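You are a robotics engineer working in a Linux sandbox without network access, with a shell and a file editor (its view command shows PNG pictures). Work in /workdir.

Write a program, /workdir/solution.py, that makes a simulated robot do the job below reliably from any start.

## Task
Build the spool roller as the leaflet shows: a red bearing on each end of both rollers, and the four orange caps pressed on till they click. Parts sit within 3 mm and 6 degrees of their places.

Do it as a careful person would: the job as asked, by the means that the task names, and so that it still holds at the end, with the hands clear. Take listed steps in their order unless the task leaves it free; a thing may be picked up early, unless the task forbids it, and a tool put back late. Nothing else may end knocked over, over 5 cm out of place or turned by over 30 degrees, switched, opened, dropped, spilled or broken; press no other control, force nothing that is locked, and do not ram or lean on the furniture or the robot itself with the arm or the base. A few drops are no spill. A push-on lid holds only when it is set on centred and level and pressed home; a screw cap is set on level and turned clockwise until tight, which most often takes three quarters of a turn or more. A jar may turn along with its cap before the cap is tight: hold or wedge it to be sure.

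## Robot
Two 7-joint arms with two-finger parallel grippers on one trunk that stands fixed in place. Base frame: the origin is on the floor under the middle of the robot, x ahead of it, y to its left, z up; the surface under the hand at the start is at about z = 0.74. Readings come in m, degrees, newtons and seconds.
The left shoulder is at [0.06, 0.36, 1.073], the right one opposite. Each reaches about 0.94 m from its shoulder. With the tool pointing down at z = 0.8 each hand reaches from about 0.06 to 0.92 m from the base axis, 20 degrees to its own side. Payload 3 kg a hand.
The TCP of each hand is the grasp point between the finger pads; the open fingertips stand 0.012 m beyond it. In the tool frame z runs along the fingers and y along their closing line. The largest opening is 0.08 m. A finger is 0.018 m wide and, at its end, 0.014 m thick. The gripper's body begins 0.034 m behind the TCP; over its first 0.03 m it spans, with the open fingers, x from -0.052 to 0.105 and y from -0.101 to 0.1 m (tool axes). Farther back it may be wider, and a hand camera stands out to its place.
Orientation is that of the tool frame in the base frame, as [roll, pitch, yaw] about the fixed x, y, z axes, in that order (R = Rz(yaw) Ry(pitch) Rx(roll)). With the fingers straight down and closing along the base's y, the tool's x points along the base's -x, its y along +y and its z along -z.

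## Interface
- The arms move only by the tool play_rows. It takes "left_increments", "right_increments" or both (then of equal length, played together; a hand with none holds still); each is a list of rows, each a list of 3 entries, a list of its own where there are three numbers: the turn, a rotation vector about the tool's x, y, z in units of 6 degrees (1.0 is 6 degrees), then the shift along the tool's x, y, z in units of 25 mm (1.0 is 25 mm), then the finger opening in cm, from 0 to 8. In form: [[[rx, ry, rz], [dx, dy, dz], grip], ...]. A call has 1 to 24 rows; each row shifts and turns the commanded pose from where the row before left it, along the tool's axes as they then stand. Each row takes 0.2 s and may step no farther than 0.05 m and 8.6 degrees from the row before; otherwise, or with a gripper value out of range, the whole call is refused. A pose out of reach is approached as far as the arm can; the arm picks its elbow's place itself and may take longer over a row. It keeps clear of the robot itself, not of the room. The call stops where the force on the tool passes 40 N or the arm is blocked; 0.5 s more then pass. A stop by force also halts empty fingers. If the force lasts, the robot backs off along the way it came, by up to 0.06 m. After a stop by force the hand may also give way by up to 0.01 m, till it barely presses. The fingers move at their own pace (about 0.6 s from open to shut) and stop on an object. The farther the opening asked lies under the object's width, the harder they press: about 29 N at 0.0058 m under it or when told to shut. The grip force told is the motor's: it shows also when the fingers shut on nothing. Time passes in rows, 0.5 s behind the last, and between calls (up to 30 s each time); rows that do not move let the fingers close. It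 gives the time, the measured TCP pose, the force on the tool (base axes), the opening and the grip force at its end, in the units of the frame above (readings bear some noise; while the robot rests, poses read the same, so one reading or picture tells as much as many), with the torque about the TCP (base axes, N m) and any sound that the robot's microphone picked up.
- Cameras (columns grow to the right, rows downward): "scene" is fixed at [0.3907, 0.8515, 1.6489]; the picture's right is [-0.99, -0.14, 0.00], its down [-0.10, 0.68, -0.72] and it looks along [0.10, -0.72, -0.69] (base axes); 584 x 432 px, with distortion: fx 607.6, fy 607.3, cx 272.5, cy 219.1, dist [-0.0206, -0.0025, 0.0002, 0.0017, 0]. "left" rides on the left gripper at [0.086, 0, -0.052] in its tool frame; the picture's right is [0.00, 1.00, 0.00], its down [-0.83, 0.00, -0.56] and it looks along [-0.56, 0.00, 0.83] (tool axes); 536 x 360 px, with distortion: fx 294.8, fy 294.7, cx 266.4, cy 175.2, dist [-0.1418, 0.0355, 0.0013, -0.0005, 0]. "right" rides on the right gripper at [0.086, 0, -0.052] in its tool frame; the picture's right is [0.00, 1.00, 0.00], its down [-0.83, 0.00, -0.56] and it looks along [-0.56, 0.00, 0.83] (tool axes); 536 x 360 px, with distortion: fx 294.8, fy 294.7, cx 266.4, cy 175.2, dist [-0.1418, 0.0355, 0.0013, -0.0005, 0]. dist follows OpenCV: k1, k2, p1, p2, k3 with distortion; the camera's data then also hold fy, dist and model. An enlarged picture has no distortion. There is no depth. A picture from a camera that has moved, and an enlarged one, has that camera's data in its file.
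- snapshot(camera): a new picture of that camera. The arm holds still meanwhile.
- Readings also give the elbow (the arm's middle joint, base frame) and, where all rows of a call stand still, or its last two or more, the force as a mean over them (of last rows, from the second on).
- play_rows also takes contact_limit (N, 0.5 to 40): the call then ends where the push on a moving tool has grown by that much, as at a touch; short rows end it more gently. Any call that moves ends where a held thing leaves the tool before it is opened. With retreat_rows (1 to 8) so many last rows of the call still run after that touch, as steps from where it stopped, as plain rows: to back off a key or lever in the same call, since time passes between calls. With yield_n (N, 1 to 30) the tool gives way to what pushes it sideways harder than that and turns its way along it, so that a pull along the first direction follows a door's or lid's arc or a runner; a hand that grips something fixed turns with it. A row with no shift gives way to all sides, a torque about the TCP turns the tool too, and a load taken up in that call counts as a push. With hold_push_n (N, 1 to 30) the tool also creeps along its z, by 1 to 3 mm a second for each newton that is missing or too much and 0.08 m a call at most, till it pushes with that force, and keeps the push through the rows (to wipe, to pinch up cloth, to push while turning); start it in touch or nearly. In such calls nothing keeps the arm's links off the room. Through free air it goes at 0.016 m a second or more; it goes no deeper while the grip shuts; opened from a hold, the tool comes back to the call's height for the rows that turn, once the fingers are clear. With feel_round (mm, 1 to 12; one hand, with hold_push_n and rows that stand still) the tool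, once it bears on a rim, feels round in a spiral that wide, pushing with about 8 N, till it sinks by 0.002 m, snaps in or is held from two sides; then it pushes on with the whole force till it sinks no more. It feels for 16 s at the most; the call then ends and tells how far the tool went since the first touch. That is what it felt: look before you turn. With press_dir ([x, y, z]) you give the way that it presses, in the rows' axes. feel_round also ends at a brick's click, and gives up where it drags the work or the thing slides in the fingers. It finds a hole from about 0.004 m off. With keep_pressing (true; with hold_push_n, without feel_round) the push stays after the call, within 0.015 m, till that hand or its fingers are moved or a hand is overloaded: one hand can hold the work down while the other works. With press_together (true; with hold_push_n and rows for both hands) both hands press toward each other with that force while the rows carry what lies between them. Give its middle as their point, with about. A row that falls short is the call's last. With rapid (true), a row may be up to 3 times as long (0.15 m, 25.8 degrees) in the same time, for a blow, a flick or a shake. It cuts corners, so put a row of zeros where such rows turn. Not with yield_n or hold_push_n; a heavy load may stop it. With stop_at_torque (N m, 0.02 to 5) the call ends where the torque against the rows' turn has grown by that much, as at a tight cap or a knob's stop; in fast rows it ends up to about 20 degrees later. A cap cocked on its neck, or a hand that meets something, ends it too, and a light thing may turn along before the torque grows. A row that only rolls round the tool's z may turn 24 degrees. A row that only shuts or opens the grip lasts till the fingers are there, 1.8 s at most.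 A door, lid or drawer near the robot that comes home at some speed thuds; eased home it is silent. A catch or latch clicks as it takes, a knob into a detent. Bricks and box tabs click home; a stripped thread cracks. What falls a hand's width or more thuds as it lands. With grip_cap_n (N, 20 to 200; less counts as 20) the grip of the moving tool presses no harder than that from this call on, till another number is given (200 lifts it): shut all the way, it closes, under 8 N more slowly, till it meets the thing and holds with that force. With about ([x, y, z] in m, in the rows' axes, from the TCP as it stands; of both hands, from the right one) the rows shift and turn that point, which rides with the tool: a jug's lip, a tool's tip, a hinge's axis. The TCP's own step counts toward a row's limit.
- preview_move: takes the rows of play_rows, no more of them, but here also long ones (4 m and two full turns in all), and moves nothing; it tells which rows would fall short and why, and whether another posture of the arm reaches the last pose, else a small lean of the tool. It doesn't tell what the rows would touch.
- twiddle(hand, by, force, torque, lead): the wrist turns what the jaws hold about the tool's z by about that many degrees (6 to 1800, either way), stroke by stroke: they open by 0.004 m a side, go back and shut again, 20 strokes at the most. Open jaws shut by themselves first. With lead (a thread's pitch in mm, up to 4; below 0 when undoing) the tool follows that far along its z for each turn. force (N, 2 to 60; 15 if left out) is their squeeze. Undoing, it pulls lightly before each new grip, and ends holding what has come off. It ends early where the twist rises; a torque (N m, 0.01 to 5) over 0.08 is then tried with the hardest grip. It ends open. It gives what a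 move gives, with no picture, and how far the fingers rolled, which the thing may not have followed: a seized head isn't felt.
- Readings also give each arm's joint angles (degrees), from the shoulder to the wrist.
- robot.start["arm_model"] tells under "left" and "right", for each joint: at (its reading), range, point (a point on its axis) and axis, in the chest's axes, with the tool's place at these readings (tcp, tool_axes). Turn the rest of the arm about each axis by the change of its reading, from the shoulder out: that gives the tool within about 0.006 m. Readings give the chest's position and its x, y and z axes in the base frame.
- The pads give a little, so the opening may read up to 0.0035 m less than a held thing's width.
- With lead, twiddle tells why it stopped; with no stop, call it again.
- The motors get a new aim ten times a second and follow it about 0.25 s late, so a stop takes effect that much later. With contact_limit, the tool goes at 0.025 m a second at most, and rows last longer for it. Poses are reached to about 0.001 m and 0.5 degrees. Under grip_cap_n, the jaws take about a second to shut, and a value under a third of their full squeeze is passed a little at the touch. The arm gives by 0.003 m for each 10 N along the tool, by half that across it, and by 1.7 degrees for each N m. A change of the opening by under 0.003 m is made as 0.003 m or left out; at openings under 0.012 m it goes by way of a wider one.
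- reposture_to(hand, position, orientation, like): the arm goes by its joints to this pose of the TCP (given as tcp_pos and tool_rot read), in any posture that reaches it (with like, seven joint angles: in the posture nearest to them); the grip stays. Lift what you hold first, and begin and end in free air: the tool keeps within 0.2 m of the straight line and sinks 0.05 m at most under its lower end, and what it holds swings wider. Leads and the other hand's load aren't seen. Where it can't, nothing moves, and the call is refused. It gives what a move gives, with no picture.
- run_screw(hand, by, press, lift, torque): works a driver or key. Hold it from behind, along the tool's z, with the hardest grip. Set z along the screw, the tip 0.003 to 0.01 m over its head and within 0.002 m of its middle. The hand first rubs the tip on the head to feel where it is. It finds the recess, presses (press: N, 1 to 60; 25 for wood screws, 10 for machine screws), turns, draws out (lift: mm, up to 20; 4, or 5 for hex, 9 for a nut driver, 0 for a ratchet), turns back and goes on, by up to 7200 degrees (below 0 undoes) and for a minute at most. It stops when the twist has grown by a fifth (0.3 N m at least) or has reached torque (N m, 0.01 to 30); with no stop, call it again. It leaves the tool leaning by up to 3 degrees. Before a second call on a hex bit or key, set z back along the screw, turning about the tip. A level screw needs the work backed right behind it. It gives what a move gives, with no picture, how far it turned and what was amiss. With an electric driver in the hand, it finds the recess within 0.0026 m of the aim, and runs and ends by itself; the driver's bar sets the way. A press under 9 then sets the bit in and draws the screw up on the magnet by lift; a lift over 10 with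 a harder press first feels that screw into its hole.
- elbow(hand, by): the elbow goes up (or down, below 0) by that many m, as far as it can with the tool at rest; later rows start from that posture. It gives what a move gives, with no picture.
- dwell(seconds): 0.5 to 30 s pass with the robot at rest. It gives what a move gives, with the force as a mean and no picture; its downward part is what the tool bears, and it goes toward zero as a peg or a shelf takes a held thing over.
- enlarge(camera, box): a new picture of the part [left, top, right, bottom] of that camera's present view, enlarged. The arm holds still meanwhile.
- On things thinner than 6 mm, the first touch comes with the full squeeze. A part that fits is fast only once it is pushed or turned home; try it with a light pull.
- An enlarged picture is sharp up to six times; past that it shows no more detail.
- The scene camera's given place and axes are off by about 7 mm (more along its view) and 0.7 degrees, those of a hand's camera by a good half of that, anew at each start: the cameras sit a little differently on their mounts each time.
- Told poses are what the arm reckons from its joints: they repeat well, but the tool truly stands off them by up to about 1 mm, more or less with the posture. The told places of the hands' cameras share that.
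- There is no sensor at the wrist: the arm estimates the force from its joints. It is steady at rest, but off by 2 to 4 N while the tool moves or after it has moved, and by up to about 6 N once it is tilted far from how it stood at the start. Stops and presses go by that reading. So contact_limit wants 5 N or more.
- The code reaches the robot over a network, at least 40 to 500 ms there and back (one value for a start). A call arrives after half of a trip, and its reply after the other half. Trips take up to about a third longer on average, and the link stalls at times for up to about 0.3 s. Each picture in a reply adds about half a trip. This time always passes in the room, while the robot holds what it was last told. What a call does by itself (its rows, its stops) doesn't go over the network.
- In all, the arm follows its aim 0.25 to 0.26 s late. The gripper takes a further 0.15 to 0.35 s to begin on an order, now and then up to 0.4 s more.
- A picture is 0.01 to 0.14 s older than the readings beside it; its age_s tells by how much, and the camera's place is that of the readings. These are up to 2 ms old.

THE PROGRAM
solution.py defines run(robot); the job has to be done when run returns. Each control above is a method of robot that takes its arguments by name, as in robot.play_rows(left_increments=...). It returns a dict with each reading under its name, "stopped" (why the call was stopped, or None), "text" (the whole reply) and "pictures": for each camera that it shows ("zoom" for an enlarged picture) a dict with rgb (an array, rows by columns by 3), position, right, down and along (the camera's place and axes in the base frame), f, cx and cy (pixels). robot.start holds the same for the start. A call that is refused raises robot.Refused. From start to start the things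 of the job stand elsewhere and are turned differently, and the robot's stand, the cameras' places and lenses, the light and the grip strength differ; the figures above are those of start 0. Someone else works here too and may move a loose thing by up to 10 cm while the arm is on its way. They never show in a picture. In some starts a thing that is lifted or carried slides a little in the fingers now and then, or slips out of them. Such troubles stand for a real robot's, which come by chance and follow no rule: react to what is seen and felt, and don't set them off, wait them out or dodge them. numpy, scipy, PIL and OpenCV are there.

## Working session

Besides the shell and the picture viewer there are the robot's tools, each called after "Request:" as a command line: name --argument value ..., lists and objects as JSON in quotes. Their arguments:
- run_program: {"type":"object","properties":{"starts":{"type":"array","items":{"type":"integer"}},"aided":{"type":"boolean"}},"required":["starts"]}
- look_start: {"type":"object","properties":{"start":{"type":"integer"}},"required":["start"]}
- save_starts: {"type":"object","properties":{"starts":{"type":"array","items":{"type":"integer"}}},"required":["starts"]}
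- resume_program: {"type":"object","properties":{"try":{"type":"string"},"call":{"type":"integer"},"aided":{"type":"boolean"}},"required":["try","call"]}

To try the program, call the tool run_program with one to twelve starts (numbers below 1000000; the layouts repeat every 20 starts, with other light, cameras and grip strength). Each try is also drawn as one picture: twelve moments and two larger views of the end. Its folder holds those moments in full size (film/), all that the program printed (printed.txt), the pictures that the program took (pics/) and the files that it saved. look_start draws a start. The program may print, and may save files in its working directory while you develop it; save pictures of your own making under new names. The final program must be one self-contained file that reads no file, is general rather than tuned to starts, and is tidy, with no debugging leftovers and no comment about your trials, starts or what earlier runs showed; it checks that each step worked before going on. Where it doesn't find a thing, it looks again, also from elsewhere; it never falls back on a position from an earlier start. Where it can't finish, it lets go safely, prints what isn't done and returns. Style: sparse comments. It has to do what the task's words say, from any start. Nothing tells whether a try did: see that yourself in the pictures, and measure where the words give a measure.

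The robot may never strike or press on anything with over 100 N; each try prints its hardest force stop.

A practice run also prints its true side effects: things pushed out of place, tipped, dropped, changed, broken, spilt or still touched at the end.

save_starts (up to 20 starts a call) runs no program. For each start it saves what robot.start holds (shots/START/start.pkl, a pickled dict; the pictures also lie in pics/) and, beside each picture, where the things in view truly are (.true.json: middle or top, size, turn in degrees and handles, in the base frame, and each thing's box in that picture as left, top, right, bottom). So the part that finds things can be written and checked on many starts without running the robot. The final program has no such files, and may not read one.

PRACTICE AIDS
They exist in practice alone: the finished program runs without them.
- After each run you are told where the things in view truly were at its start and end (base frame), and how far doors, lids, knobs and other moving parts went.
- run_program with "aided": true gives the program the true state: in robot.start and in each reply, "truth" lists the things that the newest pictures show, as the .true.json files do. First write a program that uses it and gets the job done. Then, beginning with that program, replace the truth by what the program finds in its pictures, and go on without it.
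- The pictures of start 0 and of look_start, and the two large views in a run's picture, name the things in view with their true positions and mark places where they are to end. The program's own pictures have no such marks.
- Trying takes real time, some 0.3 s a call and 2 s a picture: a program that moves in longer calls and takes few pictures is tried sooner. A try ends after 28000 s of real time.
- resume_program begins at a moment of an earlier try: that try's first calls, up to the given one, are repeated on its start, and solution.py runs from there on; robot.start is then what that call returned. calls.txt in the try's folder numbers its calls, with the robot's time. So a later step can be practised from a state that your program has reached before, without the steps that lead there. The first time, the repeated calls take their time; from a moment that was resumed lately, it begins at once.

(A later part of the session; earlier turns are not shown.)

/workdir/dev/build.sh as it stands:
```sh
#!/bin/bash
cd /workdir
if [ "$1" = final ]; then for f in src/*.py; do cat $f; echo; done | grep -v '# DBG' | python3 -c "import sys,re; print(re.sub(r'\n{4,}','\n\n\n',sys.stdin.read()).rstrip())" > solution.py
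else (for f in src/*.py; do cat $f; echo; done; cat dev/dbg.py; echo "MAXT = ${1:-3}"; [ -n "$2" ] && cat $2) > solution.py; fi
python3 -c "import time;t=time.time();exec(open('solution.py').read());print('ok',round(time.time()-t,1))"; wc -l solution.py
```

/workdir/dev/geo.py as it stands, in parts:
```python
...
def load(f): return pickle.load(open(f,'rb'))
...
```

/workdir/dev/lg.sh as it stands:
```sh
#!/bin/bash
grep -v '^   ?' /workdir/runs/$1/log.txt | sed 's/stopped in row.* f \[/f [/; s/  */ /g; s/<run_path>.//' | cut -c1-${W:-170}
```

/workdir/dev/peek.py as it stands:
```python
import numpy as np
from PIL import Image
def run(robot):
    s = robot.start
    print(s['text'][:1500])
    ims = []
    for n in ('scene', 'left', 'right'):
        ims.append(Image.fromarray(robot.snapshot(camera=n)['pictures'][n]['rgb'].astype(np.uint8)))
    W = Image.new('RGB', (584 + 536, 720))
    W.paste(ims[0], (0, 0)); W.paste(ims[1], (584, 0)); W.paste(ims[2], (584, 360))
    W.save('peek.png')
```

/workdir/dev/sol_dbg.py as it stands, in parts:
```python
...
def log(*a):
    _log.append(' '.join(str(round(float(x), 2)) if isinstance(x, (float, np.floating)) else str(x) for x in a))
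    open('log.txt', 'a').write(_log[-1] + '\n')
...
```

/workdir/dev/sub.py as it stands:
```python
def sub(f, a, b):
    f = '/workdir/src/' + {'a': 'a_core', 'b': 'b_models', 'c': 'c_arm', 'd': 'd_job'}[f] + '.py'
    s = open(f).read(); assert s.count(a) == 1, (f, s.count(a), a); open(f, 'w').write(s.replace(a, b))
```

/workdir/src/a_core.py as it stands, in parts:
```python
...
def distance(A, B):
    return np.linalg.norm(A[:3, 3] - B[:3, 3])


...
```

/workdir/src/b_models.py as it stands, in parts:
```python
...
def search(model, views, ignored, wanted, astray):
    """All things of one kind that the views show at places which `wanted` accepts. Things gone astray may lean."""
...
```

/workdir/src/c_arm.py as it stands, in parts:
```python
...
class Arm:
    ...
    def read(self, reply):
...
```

Request:
run_program --starts '[1005,1003,1004,1009]'

```text
start 1005: the program ran to its end; ended at 744 s after 462 calls; force stops 0; side effects: none; picture: runs/044_start1005/film.png
truly, at the start (base frame, m): white roller middle [0.61, 0.125, 0.771], turned -178.0 degrees; white roller middle [0.61, -0.285, 0.771], turned -178.0 degrees; red ball bearing middle [0.535, 0.07, 0.765], turned 180.0 degrees; red ball bearing middle [0.535, 0.15, 0.765], turned 180.0 degrees; red ball bearing middle [0.535, -0.23, 0.765], turned 180.0 degrees; red ball bearing middle [0.535, -0.31, 0.765], turned 180.0 degrees; orange bearing cap middle [0.519, 0.021, 0.758], turned 89.0 degrees; orange bearing cap middle [0.434, 0.166, 0.758], turned -76.0 degrees; orange bearing cap middle [0.422, -0.24, 0.758], turned 6.0 degrees; orange bearing cap middle [0.481, -0.345, 0.758], turned 85.0 degrees; black roller frame middle [0.53, -0.08, 0.769], turned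 -90.0 degrees; spool roller kit board middle [0.53, -0.08, 0.753], turned -90.0 degrees; leaflet middle [0.824, -0.135, 0.873], turned -84.0 degrees; blue cloth middle [0.714, 0.365, 0.763], its own corners [[0.637, 0.389, 0.741], [0.644, 0.276, 0.747], [0.791, 0.399, 0.741], [0.698, 0.427, 0.758]], 21% lying open
truly, at the end (base frame, m): white roller middle [0.488, -0.08, 0.78], turned 0.0 degrees; white roller middle [0.572, -0.08, 0.78], turned 0.0 degrees; red ball bearing middle [0.488, -0.031, 0.78], turned 0.0 degrees; red ball bearing middle [0.572, -0.031, 0.78], turned 1.0 degrees; red ball bearing middle [0.572, -0.13, 0.78], turned 171.0 degrees; red ball bearing middle [0.488, -0.13, 0.78], turned 170.0 degrees; orange bearing cap middle [0.488, -0.13, 0.787], turned 90.0 degrees; orange bearing cap middle [0.572, -0.13, 0.787], turned 90.0 degrees; orange bearing cap middle [0.488, -0.031, 0.787], turned 90.0 degrees; orange bearing cap middle [0.572, -0.031, 0.787], turned -90.0 degrees; black roller frame middle [0.53, -0.08, 0.769], turned -90.0 degrees; spool roller kit board middle [0.53, -0.08, 0.753], turned -90.0 degrees; leaflet middle [0.824, -0.135, 0.873], turned -84.0 degrees; blue cloth middle [0.714, 0.365, 0.763], its own corners [[0.637, 0.389, 0.741], [0.644, 0.276, 0.747], [0.791, 0.399, 0.741], [0.698, 0.427, 0.758]], 21% lying open
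Starting a step over: the cap leaves no room for the other hand.
Starting a step over: a cap slipped out of the left hand.
Starting a step over: a cap slipped out of the right hand.
The spool roller is built.

start 1003: the program ran to its end; ended at 838 s after 546 calls; force stops 0; side effects: none; picture: runs/044_start1003/film.png
truly, at the start (base frame, m): white roller middle [0.51, 0.125, 0.771], turned -177.0 degrees; white roller middle [0.51, -0.285, 0.771], turned -177.0 degrees; red ball bearing middle [0.435, 0.07, 0.765], turned -179.0 degrees; red ball bearing middle [0.435, 0.15, 0.765], turned -179.0 degrees; red ball bearing middle [0.435, -0.23, 0.765], turned -179.0 degrees; red ball bearing middle [0.435, -0.31, 0.765], turned -179.0 degrees; orange bearing cap middle [0.309, 0.083, 0.758], turned 171.0 degrees; orange bearing cap middle [0.435, 0.181, 0.758], turned 82.0 degrees; orange bearing cap middle [0.28, -0.239, 0.752], turned 142.0 degrees; orange bearing cap middle [0.324, -0.314, 0.758], turned 121.0 degrees; blue cloth middle [0.614, 0.365, 0.763], its own corners [[0.537, 0.388, 0.741], [0.544, 0.276, 0.747], [0.691, 0.399, 0.741], [0.598, 0.426, 0.758]], 21% lying open; leaflet middle [0.722, 0.007, 0.873], turned -82.0 degrees; black roller frame middle [0.43, -0.08, 0.769], turned -90.0 degrees; spool roller kit board middle [0.43, -0.08, 0.753], turned -90.0 degrees
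truly, at the end (base frame, m): white roller middle [0.388, -0.081, 0.78], turned 1.0 degrees; white roller middle [0.472, -0.079, 0.78], turned 1.0 degrees; red ball bearing middle [0.473, -0.13, 0.78], turned 153.0 degrees; red ball bearing middle [0.389, -0.13, 0.78], turned -179.0 degrees; orange bearing cap middle [0.389, -0.13, 0.787], turned 90.0 degrees; orange bearing cap middle [0.473, -0.13, 0.787], turned 90.0 degrees; orange bearing cap middle [0.388, -0.031, 0.787], turned -90.0 degrees; orange bearing cap middle [0.472, -0.031, 0.787], turned -90.0 degrees; blue cloth middle [0.614, 0.365, 0.763], its own corners [[0.537, 0.388, 0.741], [0.544, 0.276, 0.747], [0.691, 0.399, 0.741], [0.598, 0.426, 0.758]], 21% lying open; leaflet middle [0.722, 0.007, 0.873], turned -82.0 degrees; black roller frame middle [0.43, -0.08, 0.769], turned -90.0 degrees; spool roller kit board middle [0.43, -0.08, 0.753], turned -90.0 degrees
Starting a step over: a cap slipped out of the left hand.
Starting a step over: the left arm cannot reach its goal.
Starting a step over: the left arm cannot reach its goal.
The spool roller is built.

start 1004: the program ran to its end; ended at 537 s after 328 calls; force stops 0; side effects: none; picture: runs/044_start1004/film.png
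truly, at the start (base frame, m): white roller middle [0.61, 0.275, 0.771], turned -178.0 degrees; white roller middle [0.61, -0.135, 0.771], turned -178.0 degrees; red ball bearing middle [0.535, 0.22, 0.765], turned 180.0 degrees; red ball bearing middle [0.535, 0.3, 0.765], turned 180.0 degrees; red ball bearing middle [0.535, -0.08, 0.765], turned 180.0 degrees; red ball bearing middle [0.535, -0.16, 0.765], turned 180.0 degrees; orange bearing cap middle [0.451, 0.187, 0.758], turned 21.0 degrees; orange bearing cap middle [0.442, 0.327, 0.758], turned -132.0 degrees; orange bearing cap middle [0.481, -0.095, 0.758], turned -151.0 degrees; orange bearing cap middle [0.487, -0.209, 0.758], turned 12.0 degrees; leaflet middle [0.795, -0.01, 0.873], turned -93.0 degrees; blue cloth middle [0.714, 0.515, 0.763], its own corners [[0.637, 0.538, 0.741], [0.644, 0.426, 0.747], [0.791, 0.549, 0.741], [0.698, 0.576, 0.758]], 21% lying open; black roller frame middle [0.53, 0.07, 0.769], turned -90.0 degrees; spool roller kit board middle [0.53, 0.07, 0.753], turned -90.0 degrees
truly, at the end (base frame, m): white roller middle [0.488, 0.071, 0.78], turned 0.0 degrees; white roller middle [0.572, 0.071, 0.78], turned 0.0 degrees; red ball bearing middle [0.488, 0.119, 0.78], turned -1.0 degrees; red ball bearing middle [0.572, 0.119, 0.78], turned -1.0 degrees; red ball bearing middle [0.572, 0.021, 0.78], turned 177.0 degrees; orange bearing cap middle [0.488, 0.021, 0.787], turned 90.0 degrees; orange bearing cap middle [0.572, 0.021, 0.787], turned 90.0 degrees; orange bearing cap middle [0.488, 0.119, 0.787], turned -90.0 degrees; orange bearing cap middle [0.572, 0.12, 0.787], turned -90.0 degrees; leaflet middle [0.795, -0.01, 0.873], turned -93.0 degrees; blue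 cloth middle [0.714, 0.515, 0.763], its own corners [[0.637, 0.538, 0.741], [0.644, 0.426, 0.747], [0.791, 0.549, 0.741], [0.698, 0.576, 0.758]], 21% lying open; black roller frame middle [0.53, 0.07, 0.769], turned -90.0 degrees; spool roller kit board middle [0.53, 0.07, 0.753], turned -90.0 degrees
The spool roller is built.

start 1009: the program ran to its end; ended at 670 s after 381 calls; force stops 0; side effects: none; picture: runs/044_start1009/film.png
truly, at the start (base frame, m): white roller middle [0.56, 0.175, 0.771], turned -179.0 degrees; white roller middle [0.56, -0.235, 0.771], turned -179.0 degrees; red ball bearing middle [0.485, 0.12, 0.765], turned 179.0 degrees; red ball bearing middle [0.485, 0.2, 0.765], turned 179.0 degrees; red ball bearing middle [0.485, -0.18, 0.765], turned 179.0 degrees; red ball bearing middle [0.485, -0.26, 0.765], turned 179.0 degrees; orange bearing cap middle [0.367, 0.09, 0.758], turned -119.0 degrees; orange bearing cap middle [0.511, 0.294, 0.757], turned 90.0 degrees; orange bearing cap middle [0.381, -0.183, 0.758], turned -48.0 degrees; orange bearing cap middle [0.496, -0.287, 0.758], turned 91.0 degrees; blue cloth middle [0.664, 0.415, 0.763], its own corners [[0.587, 0.438, 0.741], [0.594, 0.326, 0.747], [0.741, 0.449, 0.741], [0.648, 0.476, 0.758]], 21% lying open; black roller frame middle [0.48, -0.03, 0.769], turned -90.0 degrees; spool roller kit board middle [0.48, -0.03, 0.753], turned -90.0 degrees; leaflet middle [0.767, 0.04, 0.873], turned -97.0 degrees
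truly, at the end (base frame, m): white roller middle [0.438, -0.03, 0.78], turned -180.0 degrees; white roller middle [0.522, -0.03, 0.78], turned 0.0 degrees; red ball bearing middle [0.438, 0.019, 0.78], turned -176.0 degrees; red ball bearing middle [0.522, 0.019, 0.78], turned -2.0 degrees; red ball bearing middle [0.522, -0.08, 0.78], turned 175.0 degrees; red ball bearing middle [0.438, -0.08, 0.78], turned -178.0 degrees; orange bearing cap middle [0.522, -0.08, 0.787], turned 90.0 degrees; orange bearing cap middle [0.438, -0.08, 0.787], turned 90.0 degrees; orange bearing cap middle [0.438, 0.019, 0.787], turned -90.0 degrees; orange bearing cap middle [0.522, 0.019, 0.787], turned -90.0 degrees; blue cloth middle [0.664, 0.415, 0.763], its own corners [[0.587, 0.438, 0.741], [0.594, 0.326, 0.747], [0.741, 0.449, 0.741], [0.648, 0.476, 0.758]], 21% lying open; black roller frame middle [0.48, -0.031, 0.769], turned -90.0 degrees; spool roller kit board middle [0.48, -0.03, 0.753], turned -90.0 degrees; leaflet middle [0.767, 0.04, 0.873], turned -97.0 degrees
Starting a step over: the cap leaves no room for the other hand.
The spool roller is built.
```

```bash
cd /workdir && for s in 1005 1003 1004 1009; do echo "== $s"; grep -h "HARNESS\|take clear\|TROUBLE\|go error\|pass at\|blocked\|passed its\|reposture\|   to " runs/044_start$s/log.txt | sed 's/  */ /g; s/<run_path>.//' | cut -c1-170; done; grep -h "goal clearance" runs/044_*/log.txt | sort -k3 -n | head -4
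```

```text
== 1005
HARNESS turned -18
pass at -70.0 190 [-63.1, 24.3, 59.8, 149.9, 50.6, 31.7, -141.8]
take clearance -15.32 lean 62.86 45.1
pass at -70.0 190 [-69.5, 32.1, 57.9, 146.3, 51.4, 45.6, -149.0]
take clearance 28.68 lean 45.21 62.8
right reposture from [-129.36 -480.51 268.95] [-91.1, -42.8, 57.6, 148.1, 39.5, 64.6, -106.4]
 to [25.0, -38.3, -53.4, 148.8, -34.7, 61.2, -48.3]
HARNESS turned -21
pass at -70.0 190 [39.8, 16.2, -17.0, 142.7, 91.8, 44.4, -148.3]
take clearance -22.56 lean 65.78 44.8
pass at -70.0 190 [34.6, 19.7, -21.1, 143.0, 97.6, 68.8, -159.1]
take clearance 31.66 lean 45.27 65.6
TROUBLE Trouble: the cap leaves no room for the other hand
TROUBLE Trouble: a cap slipped out of the left hand
left reposture from [-128.85 641.12 268.24] [6.5, -28.2, -36.4, 149.8, -19.7, 55.3, -60.2]
 to [29.5, -42.3, -57.1, 148.3, -39.1, 64.0, -44.5]
HARNESS turned 15
TROUBLE Trouble: a cap slipped out of the right hand
right reposture from [-129.36 -481.01 268.95] [11.7, -30.3, -41.4, 149.7, -23.5, 56.4, -56.9]
 to [25.1, -38.3, -53.6, 148.7, -34.5, 61.4, -48.3]
HARNESS turned -15
pass at -70.0 190 [109.4, -83.3, -114.4, 143.1, -82.2, 28.2, -32.6]
take clearance -13.56 lean 59.61 45.1
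pass at -70.0 190 [106.6, -86.2, -118.3, 145.2, -64.5, 18.0, -54.5]
take clearance 22.88 lean 45.55 59.51
HARNESS turned -18
pass at -70.0 190 [109.2, -84.0, -114.2, 143.0, -81.4, 29.0, -33.5]
right go error [ 0.33 3.24 0.49 -0.17 0.2 -0.28] [158.3, -51.1, -123.5, 134.0, -34.0, -4.0, -39.9] [ 2.5 0.7 -1.4]
take clearance -19.37 lean 62.45 45.3
pass at -70.0 190 [106.1, -86.7, -118.4, 146.0, -57.8, 16.8, -60.5]
take clearance 27.4 lean 45.43 62.7
HARNESS turned -21
pass at -70.0 190 [85.6, -71.5, -110.7, 150.0, -51.2, 34.3, -69.1]
take clearance -21.89 lean 65.79 44.9
pass at -70.0 190 [79.9, -83.9, -114.2, 147.6, -34.2, 38.7, -89.0]
take clearance 27.34 lean 44.92 65.8
right reposture from [-129.06 -481.21 269.15] [33.4, -46.5, -60.1, 147.6, -43.0, 66.9, -42.2]
 to [25.3, -38.1, -53.5, 148.6, -34.6, 61.6, -48.2]
== 1003
HARNESS turned -18
pass at 10.0 190 [16.5, 11.2, -17.7, 150.3, 73.2, 51.3, -155.3]
take clearance -20.72 lean 62.68 45.0
pass at 10.0 190 [9.8, 16.6, -19.7, 146.5, 74.4, 71.8, -162.5]
take clearance 27.9 lean 45.24 62.5
HARNESS turned -21
TROUBLE Trouble: a cap slipped out of the left hand
left reposture from [-28.18 640.28 268.34] [-8.6, -24.7, -21.8, 150.5, -11.0, 53.1, -66.9]
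 to [29.8, -42.4, -57.3, 148.2, -39.2, 64.3, -44.4]
HARNESS turned 15
pass at 10.0 190 [64.2, 15.1, -40.3, 146.8, 95.0, 48.8, -147.7]
take clearance 50.04 lean 30.45 45.1
HARNESS turned -15
pass at 10.0 190 [-1.3, 12.8, 25.2, 146.7, 88.3, 35.4, -148.7]
take clearance -7.15 lean 59.79 45.1
pass at 10.0 190 [-6.1, 17.0, 22.6, 146.3, 93.2, 50.4, -160.2]
take clearance 18.69 lean 45.34 59.8
HARNESS turned -18
pass at 10.0 190 [80.7, 56.7, -81.8, 149.9, 97.2, 99.1, -157.4]
take clearance -14.03 lean 62.71 45.1
pass at 10.0 190 [64.0, 52.6, -73.0, 146.0, 95.7, 111.3, -165.6]
take clearance 21.76 lean 45.19 62.7
left go error [-220.44 51.55 -12.62 -0.17 -44.69 0.08] [22.3, 47.8, 42.7, 106.5, 45.5, -0.3, -91.1] [ 0.5 0.9 -0.3]
left go error [-220.34 51.55 -12.32 -0.2 -44.69 -0.02] [22.3, 47.8, 42.7, 106.5, 45.5, -0.3, -91.1] [ 0.1 0.9 -0.2]
left go error [-220.34 51.55 -12.32 -0.2 -44.69 -0.02] [22.3, 47.8, 42.7, 106.5, 45.5, -0.3, -91.1] [ 0. 0.8 -0.3]
TROUBLE Trouble: the left arm cannot reach its goal
left reposture from [-31.68 640.59 264.84] [-52.5, -24.6, 21.6, 150.9, 11.2, 53.2, -84.4]
 to [29.6, -42.5, -57.2, 148.4, -39.3, 63.8, -44.5]
HARNESS turned -21
pass at 10.0 0 [104.1, 59.5, -74.4, 146.1, 119.0, 87.4, -137.3]
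take clearance -14.3 lean 65.6 45.1
pass at 10.0 190 [63.6, 56.6, -73.6, 145.5, 97.8, 117.8, -166.2]
take clearance 25.8 lean 45.22 65.61
left go error [-223.18 52.19 -12.71 0.07 -45.22 0.18] [21.3, 48.7, 43.9, 106.3, 44.2, -0.7, -90.7] [-0.5 0.9 -0.6]
left go error [-223.18 52.19 -12.71 0.07 -45.22 0.18] [21.3, 48.7, 43.9, 106.3, 44.2, -0.7, -90.7] [-0.4 0.8 -0.6]
left go error [-223.18 52.19 -12.71 0.07 -45.22 0.18] [21.3, 48.7, 43.9, 106.3, 44.2, -0.7, -90.7] [-0.4 0.9 -0.7]
TROUBLE Trouble: the left arm cannot reach its goal
left reposture from [-28.98 639.88 269.64] [-50.6, -24.7, 19.9, 150.5, 10.3, 53.4, -83.5]
 to [29.8, -42.4, -57.3, 148.1, -39.0, 64.1, -45.0]
HARNESS turned 15
pass at 10.0 190 [80.0, 53.4, -81.2, 149.9, 95.6, 96.0, -157.9]
take clearance 57.46 lean 29.85 45.1
right reposture from [ -29.73 -479.84 268.07] [75.5, 61.4, -114.5, 146.0, 54.7, 78.9, -118.3]
 to [24.7, -38.1, -53.1, 148.9, -34.5, 60.9, -48.2]
right reposture from [ -29.02 -480.64 267.67] [25.2, -38.3, -53.7, 148.8, -34.9, 61.0, -48.2]
 to [25.3, -38.3, -53.7, 148.5, -34.6, 61.6, -48.4]
== 1004
HARNESS turned -18
pass at -70.0 190 [-63.3, 64.6, 61.0, 146.6, -58.6, 10.9, -47.4]
take clearance -14.31 lean 62.44 45.3
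pass at -70.0 190 [-74.7, 84.9, 61.7, 146.9, -53.0, 16.6, -64.8]
take clearance 29.62 lean 45.07 62.7
right reposture from [-128.34 -631.36 268.62] [-141.5, 52.5, 116.8, 146.7, -48.3, 71.9, -37.6]
 to [29.6, -42.3, -57.2, 148.2, -38.9, 64.0, -44.9]
HARNESS turned -21
pass at -70.0 190 [15.9, 13.3, -15.8, 147.0, 73.6, 51.3, -154.0]
take clearance -23.2 lean 65.72 44.9
pass at -70.0 190 [10.4, 19.2, -19.8, 143.3, 76.9, 75.4, -162.0]
take clearance 32.09 lean 45.27 65.6
HARNESS turned 15
pass at -70.0 190 [-7.8, 17.4, 29.3, 143.4, 82.9, 33.6, -147.2]
take clearance 47.41 lean 30.22 44.6
HARNESS turned -15
pass at -70.0 190 [22.3, 11.5, -22.5, 147.6, 72.6, 52.8, -152.4]
take clearance -8.03 lean 59.81 45.1
pass at -70.0 190 [15.9, 18.0, -23.0, 144.2, 76.6, 70.0, -160.5]
take clearance 18.48 lean 45.17 59.8
left reposture from [-129.31 490.85 268.06] [-11.0, -24.4, -19.3, 150.6, -9.8, 52.9, -68.1]
 to [25.1, -38.2, -53.5, 148.6, -34.4, 61.3, -48.3]
== 1009
HARNESS turned -18
pass at -39.86 190 [-54.3, 20.6, 59.7, 152.0, 64.1, 30.4, -146.5]
take clearance -14.22 lean 62.74 44.9
pass at -39.86 190 [-60.2, 27.1, 56.5, 149.4, 64.8, 44.9, -154.8]
take clearance 27.56 lean 45.23 62.5
right reposture from [ -80.43 -530.33 268.56] [-88.7, -40.4, 55.6, 148.4, 37.0, 62.9, -104.7]
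 to [25.1, -38.1, -53.5, 148.6, -34.4, 61.3, -48.4]
HARNESS turned -21
pass at -40.09 190 [32.9, 12.4, -16.5, 148.5, 87.8, 46.3, -152.1]
take clearance -22.3 lean 65.85 45.3
pass at -40.09 190 [28.6, 17.1, -22.4, 147.6, 91.2, 71.2, -162.2]
take clearance 31.83 lean 45.35 65.9
TROUBLE Trouble: the cap leaves no room for the other hand
left reposture from [-80.2 590.22 268.55] [-10.8, -24.5, -19.5, 150.6, -9.7, 53.0, -68.0]
 to [25.2, -38.3, -53.5, 148.6, -34.5, 61.4, -48.3]
HARNESS turned 15
pass at -40.09 190 [51.9, 14.5, -35.3, 148.4, 89.8, 50.4, -152.0]
take clearance 43.22 lean 30.17 45.0
pass at -39.86 190 [65.8, 21.7, -58.6, 149.5, 87.1, 62.5, -155.2]
take clearance 13.77 lean 44.99 45.0
HARNESS turned -18
pass at -40.09 190 [111.1, -50.0, -110.9, 157.2, -9.6, 6.4, -87.2]
take clearance -14.44 lean 62.84 45.0
pass at -40.09 190 [102.0, -69.4, -113.9, 155.4, -9.7, 12.3, -100.0]
take clearance 22.6 lean 45.13 62.9
right reposture from [ -80.33 -530.43 268.66] [112.0, 28.7, -143.0, 150.1, 20.6, 55.2, -91.6]
 to [25.1, -38.2, -53.5, 148.7, -34.7, 61.4, -48.1]
left reposture from [-80.7 590.32 267.65] [21.0, -35.3, -50.0, 149.2, -31.0, 59.3, -51.1]
 to [25.0, -38.2, -53.4, 148.7, -34.6, 61.4, -48.3]
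goal clearance 22.58 lean 0.57
goal clearance 23.37 lean 0.67
goal clearance 24.98 lean 0.43
goal clearance 25.09 lean 0.28
```

```bash
cd /workdir && grep -n "take clearance 21.76" -A14 runs/044_start1003/log.txt | sed 's/  */ /g' | cut -c1-200; grep -n reposture runs/044_start1003/calls.txt; cp dev/peek.py solution.py
```

```text
209:take clearance 21.76 lean 45.19 62.7
210-left grip cap w 47.4 for 48
211-left go error [-220.44 51.55 -12.62 -0.17 -44.69 0.08] [22.3, 47.8, 42.7, 106.5, 45.5, -0.3, -91.1] [ 0.5 0.9 -0.3]
212-left go error [-220.34 51.55 -12.32 -0.2 -44.69 -0.02] [22.3, 47.8, 42.7, 106.5, 45.5, -0.3, -91.1] [ 0.1 0.9 -0.2]
213-left go error [-220.34 51.55 -12.32 -0.2 -44.69 -0.02] [22.3, 47.8, 42.7, 106.5, 45.5, -0.3, -91.1] [ 0. 0.8 -0.3]
214-TROUBLE <run_path>.Trouble: the left arm cannot reach its goal
215- preview left hand would fall short: row 1, 2, 3, 4, 5, 6, 7, 8, 9, 10 (row 1: the arm would meet the other arm; short by 0.036 m and 5.0 degrees; another posture of the arm reaches the last pose)
216- preview left hand would fall short: row 1, 2, 3, 4, 5, 6, 7, 8, 9, 10, 11 (row 1: the arm would meet the other arm; short by 0.011 m and 2.0 degrees; another posture of the arm reaches the last p
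217- preview left hand would fall short: row 1, 2, 3, 4, 5, 6, 7, 8, 9, 10, 11 (row 1: the arm would meet the other arm; short by 0.008 m and 1.0 degrees; another posture of the arm reaches the last p
218- preview left hand would fall short: row 1, 2, 3, 4, 5, 6, 7, 8, 9, 10, 11 (row 1: the arm would meet the other arm; short by 0.011 m and 2.0 degrees; another posture of the arm reaches the last p
219- preview left hand would fall short: row 1, 2, 3, 4, 5, 6, 7, 8, 9, 10, 11 (row 1: the arm would meet the other arm; short by 0.01 m and 1.0 degrees; another posture of the arm reaches the last po
220- preview left hand would fall short: row 1, 2, 3, 4, 5, 6, 7, 8, 9, 10, 11 (row 1: the arm would meet the other arm; short by 0.007 m and 1.0 degrees; another posture of the arm reaches the last p
221- preview left hand would fall short: row 1, 2, 3, 4, 5, 6, 7, 8, 9, 10, 11 (row 1: the arm would meet the other arm; short by 0.032 m and 7.0 degrees; another posture of the arm reaches the last p
222- preview left hand would fall short: row 1, 2, 3, 4, 5, 6, 7, 8, 9, 10, 11 (row 1: the arm would meet the other arm; short by 0.009 m and 2.0 degrees; another posture of the arm reaches the last p
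223- preview left hand would fall short: row 1, 2, 3, 4, 5, 6, 7, 8, 9, 10, 11 (row 1: the arm would meet the other arm; short by 0.01 m and 2.0 degrees; another posture of the arm reaches the last po
193:193 299.4 s reposture_to
394:394 621.1 s reposture_to
475:475 728.3 s reposture_to
520:520 799.5 s reposture_to
544:544 831.2 s reposture_to
```

```bash
cd /workdir && sed -n 355,396p runs/044_start1003/calls.txt | tr '\n' ';'; sed -n 224,236p runs/044_start1003/log.txt | sed 's/  */ /g' | cut -c1-200
```

```text
355 567.2 s play_rows;356 567.3 s enlarge;357 571.8 s play_rows;358 577.0 s play_rows;359 577.3 s preview_move;360 579.5 s play_rows;361 579.8 s preview_move;362 585.2 s play_rows;363 585.4 s enlarge;364 586.8 s play_rows;365 588.1 s play_rows;366 589.9 s play_rows;367 590.9 s play_rows;368 592.8 s play_rows;369 593.8 s play_rows;370 597.2 s play_rows;371 598.6 s play_rows;372 599.5 s play_rows;373 600.3 s play_rows;374 602.2 s play_rows;375 603.1 s preview_move;376 603.3 s preview_move;377 603.4 s preview_move;378 603.5 s preview_move;379 603.7 s preview_move;380 603.8 s preview_move;381 603.9 s preview_move;382 604.1 s preview_move;383 604.2 s preview_move;384 604.4 s preview_move;385 604.5 s preview_move;386 604.6 s preview_move;387 604.8 s preview_move;388 604.9 s preview_move;389 605.0 s preview_move;390 609.7 s play_rows;391 611.0 s play_rows;392 612.4 s play_rows;393 618.0 s play_rows;394 621.1 s reposture_to;395 626.8 s play_rows;396 626.9 s enlarge; preview left hand would fall short: row 2, 3, 4, 5, 6, 7, 8, 9, 10, 11, 12, 13 (row 2: the arm would meet the other arm; short by 0.037 m and 4.0 degrees; another posture of the arm reaches the last 
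 preview left hand would fall short: row 2, 3, 4, 5, 6, 7, 8, 9, 10, 11, 12, 13 (row 2: the arm would meet the other arm; short by 0.034 m and 5.0 degrees; another posture of the arm reaches the last 
 preview left hand would fall short: row 1, 2, 3, 4, 5, 6, 7, 8, 9, 10, 11 (row 1: the arm would meet the other arm; short by 0.02 m and 4.0 degrees; another posture of the arm reaches the last pose)
 preview left hand would fall short: row 2, 3, 4, 5, 6, 7, 8, 9, 10, 11, 12, 13 (row 2: the arm would meet the other arm; short by 0.036 m and 6.0 degrees; another posture of the arm reaches the last 
 preview left hand would fall short: row 1, 2, 3, 4, 5, 6, 7, 8, 9 (row 1: the arm would meet the other arm; short by 0.023 m and 7.0 degrees; another posture of the arm reaches the last pose)
 preview left hand would fall short: row 1, 2, 3, 4, 5, 6, 7, 8, 9 (row 1: the arm would meet the other arm; short by 0.024 m and 7.0 degrees; another posture of the arm reaches the last pose)
left reposture from [-31.68 640.59 264.84] [-52.5, -24.6, 21.6, 150.9, 11.2, 53.2, -84.4]
 to [29.6, -42.5, -57.2, 148.4, -39.3, 63.8, -44.5]
 ? cap [ 1.04 -122.38 10. ] 176 0.92 [ 9.55 -141.5 11.98]
right sees cap [ 10.77 -135.59 9.85] tilt 19.0 
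plan right cap [ 10.77 -135.59 9.85] cost 2.3 1.0 lean 19 twist 3
right recheck [ 0.37 0.06 0.07 0.66 -0.16 -0.29] 0.99 0.89
 truth 
```

Request:
resume_program --try "044_start1003" --call 372

```text
start 1003: the program ran to its end; ended at 600 s after 3 calls; force stops 0; side effects: roller cap2 is still touched; picture: runs/045_start1003/film.png
truly, at the start (base frame, m): white roller middle [0.51, 0.125, 0.771], turned -177.0 degrees; white roller middle [0.51, -0.285, 0.771], turned -177.0 degrees; red ball bearing middle [0.435, 0.07, 0.765], turned -179.0 degrees; red ball bearing middle [0.435, 0.15, 0.765], turned -179.0 degrees; red ball bearing middle [0.435, -0.23, 0.765], turned -179.0 degrees; red ball bearing middle [0.435, -0.31, 0.765], turned -179.0 degrees; orange bearing cap middle [0.309, 0.083, 0.758], turned 171.0 degrees; orange bearing cap middle [0.435, 0.181, 0.758], turned 82.0 degrees; orange bearing cap middle [0.28, -0.239, 0.752], turned 142.0 degrees; orange bearing cap middle [0.324, -0.314, 0.758], turned 121.0 degrees; blue cloth middle [0.614, 0.365, 0.763], its own corners [[0.537, 0.388, 0.741], [0.544, 0.276, 0.747], [0.691, 0.399, 0.741], [0.598, 0.426, 0.758]], 21% lying open; leaflet middle [0.722, 0.007, 0.873], turned -82.0 degrees; black roller frame middle [0.43, -0.08, 0.769], turned -90.0 degrees; spool roller kit board middle [0.43, -0.08, 0.753], turned -90.0 degrees
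truly, at the end (base frame, m): white roller middle [0.388, -0.081, 0.78], turned 1.0 degrees; red ball bearing middle [0.388, -0.031, 0.78], turned -1.0 degrees; red ball bearing middle [0.389, -0.13, 0.78], turned -179.0 degrees; orange bearing cap middle [0.388, -0.13, 0.787], turned 90.0 degrees; orange bearing cap middle [0.44, -0.262, 0.848], turned -90.0 degrees; black roller frame middle [0.43, -0.08, 0.769], turned -90.0 degrees; spool roller kit board middle [0.43, -0.08, 0.753], turned -90.0 degrees; leaflet middle [0.722, 0.007, 0.873], turned -82.0 degrees
time: 599.5
left_tcp_pos: [0.4386, -0.2504, 0.8578]
left_tool_rot: [179.9, 44.5, 90.0]
left_ft_force: [0.1, 0.9, -0.2]
left_moment: [-0.17, -0.02, 0.21]
left_grip_width: 0.0474
left_grip_force: 37.6
left_joint angles: [22.3, 47.8, 42.7, 106.5, 45.5, -0.3, -91.1]
left_elbow: [0.293, 0.2038, 1.2403]
left hand out of reach, approached as far as the arm can: row 1 (row 1: the arm would meet the other arm; short by 0.038 m and 7.0 degrees)
right_tcp_pos: [0.4003, -0.5593, 1.02]
right_tool_rot: [-180.0, 0.2, -135.0]
right_ft_force: [0.3, 1.0, 0.1]
right_moment: [-0.23, 0.18, -0.02]
right_grip_width: 0.0614
right_grip_force: 0.0
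right_joint angles: [69.1, 74.5, -113.1, 144.7, 62.6, 90.1, -123.9]
right_elbow: [0.237, -0.111, 1.189]
left joints allow a turn about the tool's z of: [0.0, -80.0]
chest position: [-0.0, 0.0, 1.0731]
chest axes: [[1.0, 0.0, 0.0], [0.0, 1.0, 0.0], [0.0, 0.0, 1.0]]
```

```bash
cd /workdir && python3 - <<'EOF'
import glob,re,pickle,numpy as np
s=pickle.load(open(sorted(glob.glob('/workdir/shots/*/start.pkl'))[0],'rb')); print([k for k in s if 'elbow' in k], s['left_elbow'])
for f in sorted(glob.glob('runs/0[2-4]*/log.txt')):
    L=open(f).read().splitlines()
    for i,l in enumerate(L):
        m=re.search(r'go error \[([^\]]*)\]',l)
        if m:
            e=np.array(m.group(1).split(),float)
            if np.linalg.norm(e[:3])>7 or np.linalg.norm(e[3:])>4:
                print(f[5:19], re.sub(' +',' ',l)[:135], '|', re.sub(' +',' ',L[i+1])[:30] if i+1<len(L) else '')
EOF
```

```text
['left_elbow', 'right_elbow'] [0.102, 0.3361, 1.3961]
023_start205/l left go error [-7.74 2.41 2.1 0.13 -0.15 0.61] |  ? roller [-112.36 109.3 10. ]
029_start601/l left go error [-36.06 15.45 -15.58 0.04 -13.16 -0.3 ] | left go error [-36.26 15.35 -1
029_start601/l left go error [-36.26 15.35 -15.57 0.04 -13.16 -0.3 ] | left go error [-36.26 15.35 -1
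029_start601/l left go error [-36.26 15.35 -15.57 0.04 -13.16 -0.3 ] | TROUBLE <run_path>.Trouble: th
034_start707/l left go error [12.87 -3.25 6.39 -0. -0.5 0.04] | left go error [13.41 -1.75 5.9
034_start707/l left go error [13.41 -1.75 5.94 0.1 -0.6 -0.06] | left go error [13.32 -2.05 5.8
034_start707/l left go error [13.32 -2.05 5.83 0.1 -0.6 -0.06] | TROUBLE <run_path>.Trouble: th
034_start707/l left go error [13.32 -2.05 5.83 0.1 -0.6 -0.06] | left go error [13.32 -2.05 5.8
034_start707/l left go error [13.32 -2.05 5.83 0.1 -0.6 -0.06] | left go error [13.32 -2.05 5.8
034_start707/l left go error [13.32 -2.05 5.83 0.1 -0.6 -0.06] | TROUBLE <run_path>.Trouble: th
034_start707/l left go error [13.32 -2.05 5.83 0.1 -0.6 -0.06] | left go error [13.32 -2.05 5.8
034_start707/l left go error [13.32 -2.05 5.83 0.1 -0.6 -0.06] | left go error [13.32 -2.05 5.8
034_start707/l left go error [13.32 -2.05 5.83 0.1 -0.6 -0.06] | TROUBLE <run_path>.Trouble: th
034_start707/l left go error [13.32 -2.05 5.83 0.1 -0.6 -0.06] | left go error [13.32 -2.05 5.8
034_start707/l left go error [13.32 -2.05 5.83 0.1 -0.6 -0.06] | left go error [13.32 -2.05 5.8
034_start707/l left go error [13.32 -2.05 5.83 0.1 -0.6 -0.06] | TROUBLE <run_path>.Trouble: th
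034_start707/l left go error [13.32 -2.05 5.83 0.1 -0.6 -0.06] | left go error [13.32 -2.05 5.8
034_start707/l left go error [13.32 -2.05 5.83 0.1 -0.6 -0.06] | left go error [13.32 -2.05 5.8
034_start707/l left go error [13.32 -2.05 5.83 0.1 -0.6 -0.06] | TROUBLE <run_path>.Trouble: th
038_start1003/ left go error [-9.92 -0.61 -6.76 -1.19 4.4 0.12] [-4.5, 78.6, 73.6, 113.2, 36.2, -17.9, -116.1] | left heard None stop stopped i
044_start1003/ left go error [-220.44 51.55 -12.62 -0.17 -44.69 0.08] [22.3, 47.8, 42.7, 106.5, 45.5, -0.3, -91.1] [ 0.5 0.9 -0.3] | left go error [-220.34 51.55 -
044_start1003/ left go error [-220.34 51.55 -12.32 -0.2 -44.69 -0.02] [22.3, 47.8, 42.7, 106.5, 45.5, -0.3, -91.1] [ 0.1 0.9 -0.2] | left go error [-220.34 51.55 -
044_start1003/ left go error [-220.34 51.55 -12.32 -0.2 -44.69 -0.02] [22.3, 47.8, 42.7, 106.5, 45.5, -0.3, -91.1] [ 0. 0.8 -0.3] | TROUBLE <run_path>.Trouble: th
044_start1003/ left go error [-223.18 52.19 -12.71 0.07 -45.22 0.18] [21.3, 48.7, 43.9, 106.3, 44.2, -0.7, -90.7] [-0.5 0.9 -0.6] | left go error [-223.18 52.19 -
044_start1003/ left go error [-223.18 52.19 -12.71 0.07 -45.22 0.18] [21.3, 48.7, 43.9, 106.3, 44.2, -0.7, -90.7] [-0.4 0.8 -0.6] | left go error [-223.18 52.19 -
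044_start1003/ left go error [-223.18 52.19 -12.71 0.07 -45.22 0.18] [21.3, 48.7, 43.9, 106.3, 44.2, -0.7, -90.7] [-0.4 0.9 -0.7] | TROUBLE <run_path>.Trouble: th
```

```bash
cd /workdir/dev && python3 - <<'EOF'
from sub import sub
sub('c', """        self.force = np.array(reply[self.name + '_ft_force'])
""", """        self.elbow, self.force = 1000 * np.array(reply[self.name + '_elbow']), reply[self.name + '_ft_force']
""")
sub('c', """            self.aim, path = self.reading, path[-1:]
""", """            self.aim, path = self.reading, path[-1:]
            if np.linalg.norm(error[:3]) > 15:
                break
""")
sub('c', """    @property
    def carried(self):
""", """    @property
    def cramped(self):
        \"\"\"An arm that is swung far round, or inward with its elbow, gets in its own or the other arm's way.\"\"\"
        return self.flipped or abs(self.joints[0]) > 75 or self.elbow[1] * self.side < 270

    @property
    def carried(self):
""")
sub('d', "if anew or arm.flipped or abs(arm.joints[0]) > 75 or distance(arm.tool, home) > 5:", "if anew or arm.cramped or distance(arm.tool, home) > 5:")
sub('d', """            self.parked.add(arm)

    def unflip""", """            log(arm.name, 'parked', arm.elbow)  # DBG
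            self.parked.add(arm)

    def unflip""")
EOF
cd .. && dev/build.sh 8
```

```text
ok 1.3
1525 solution.py
```

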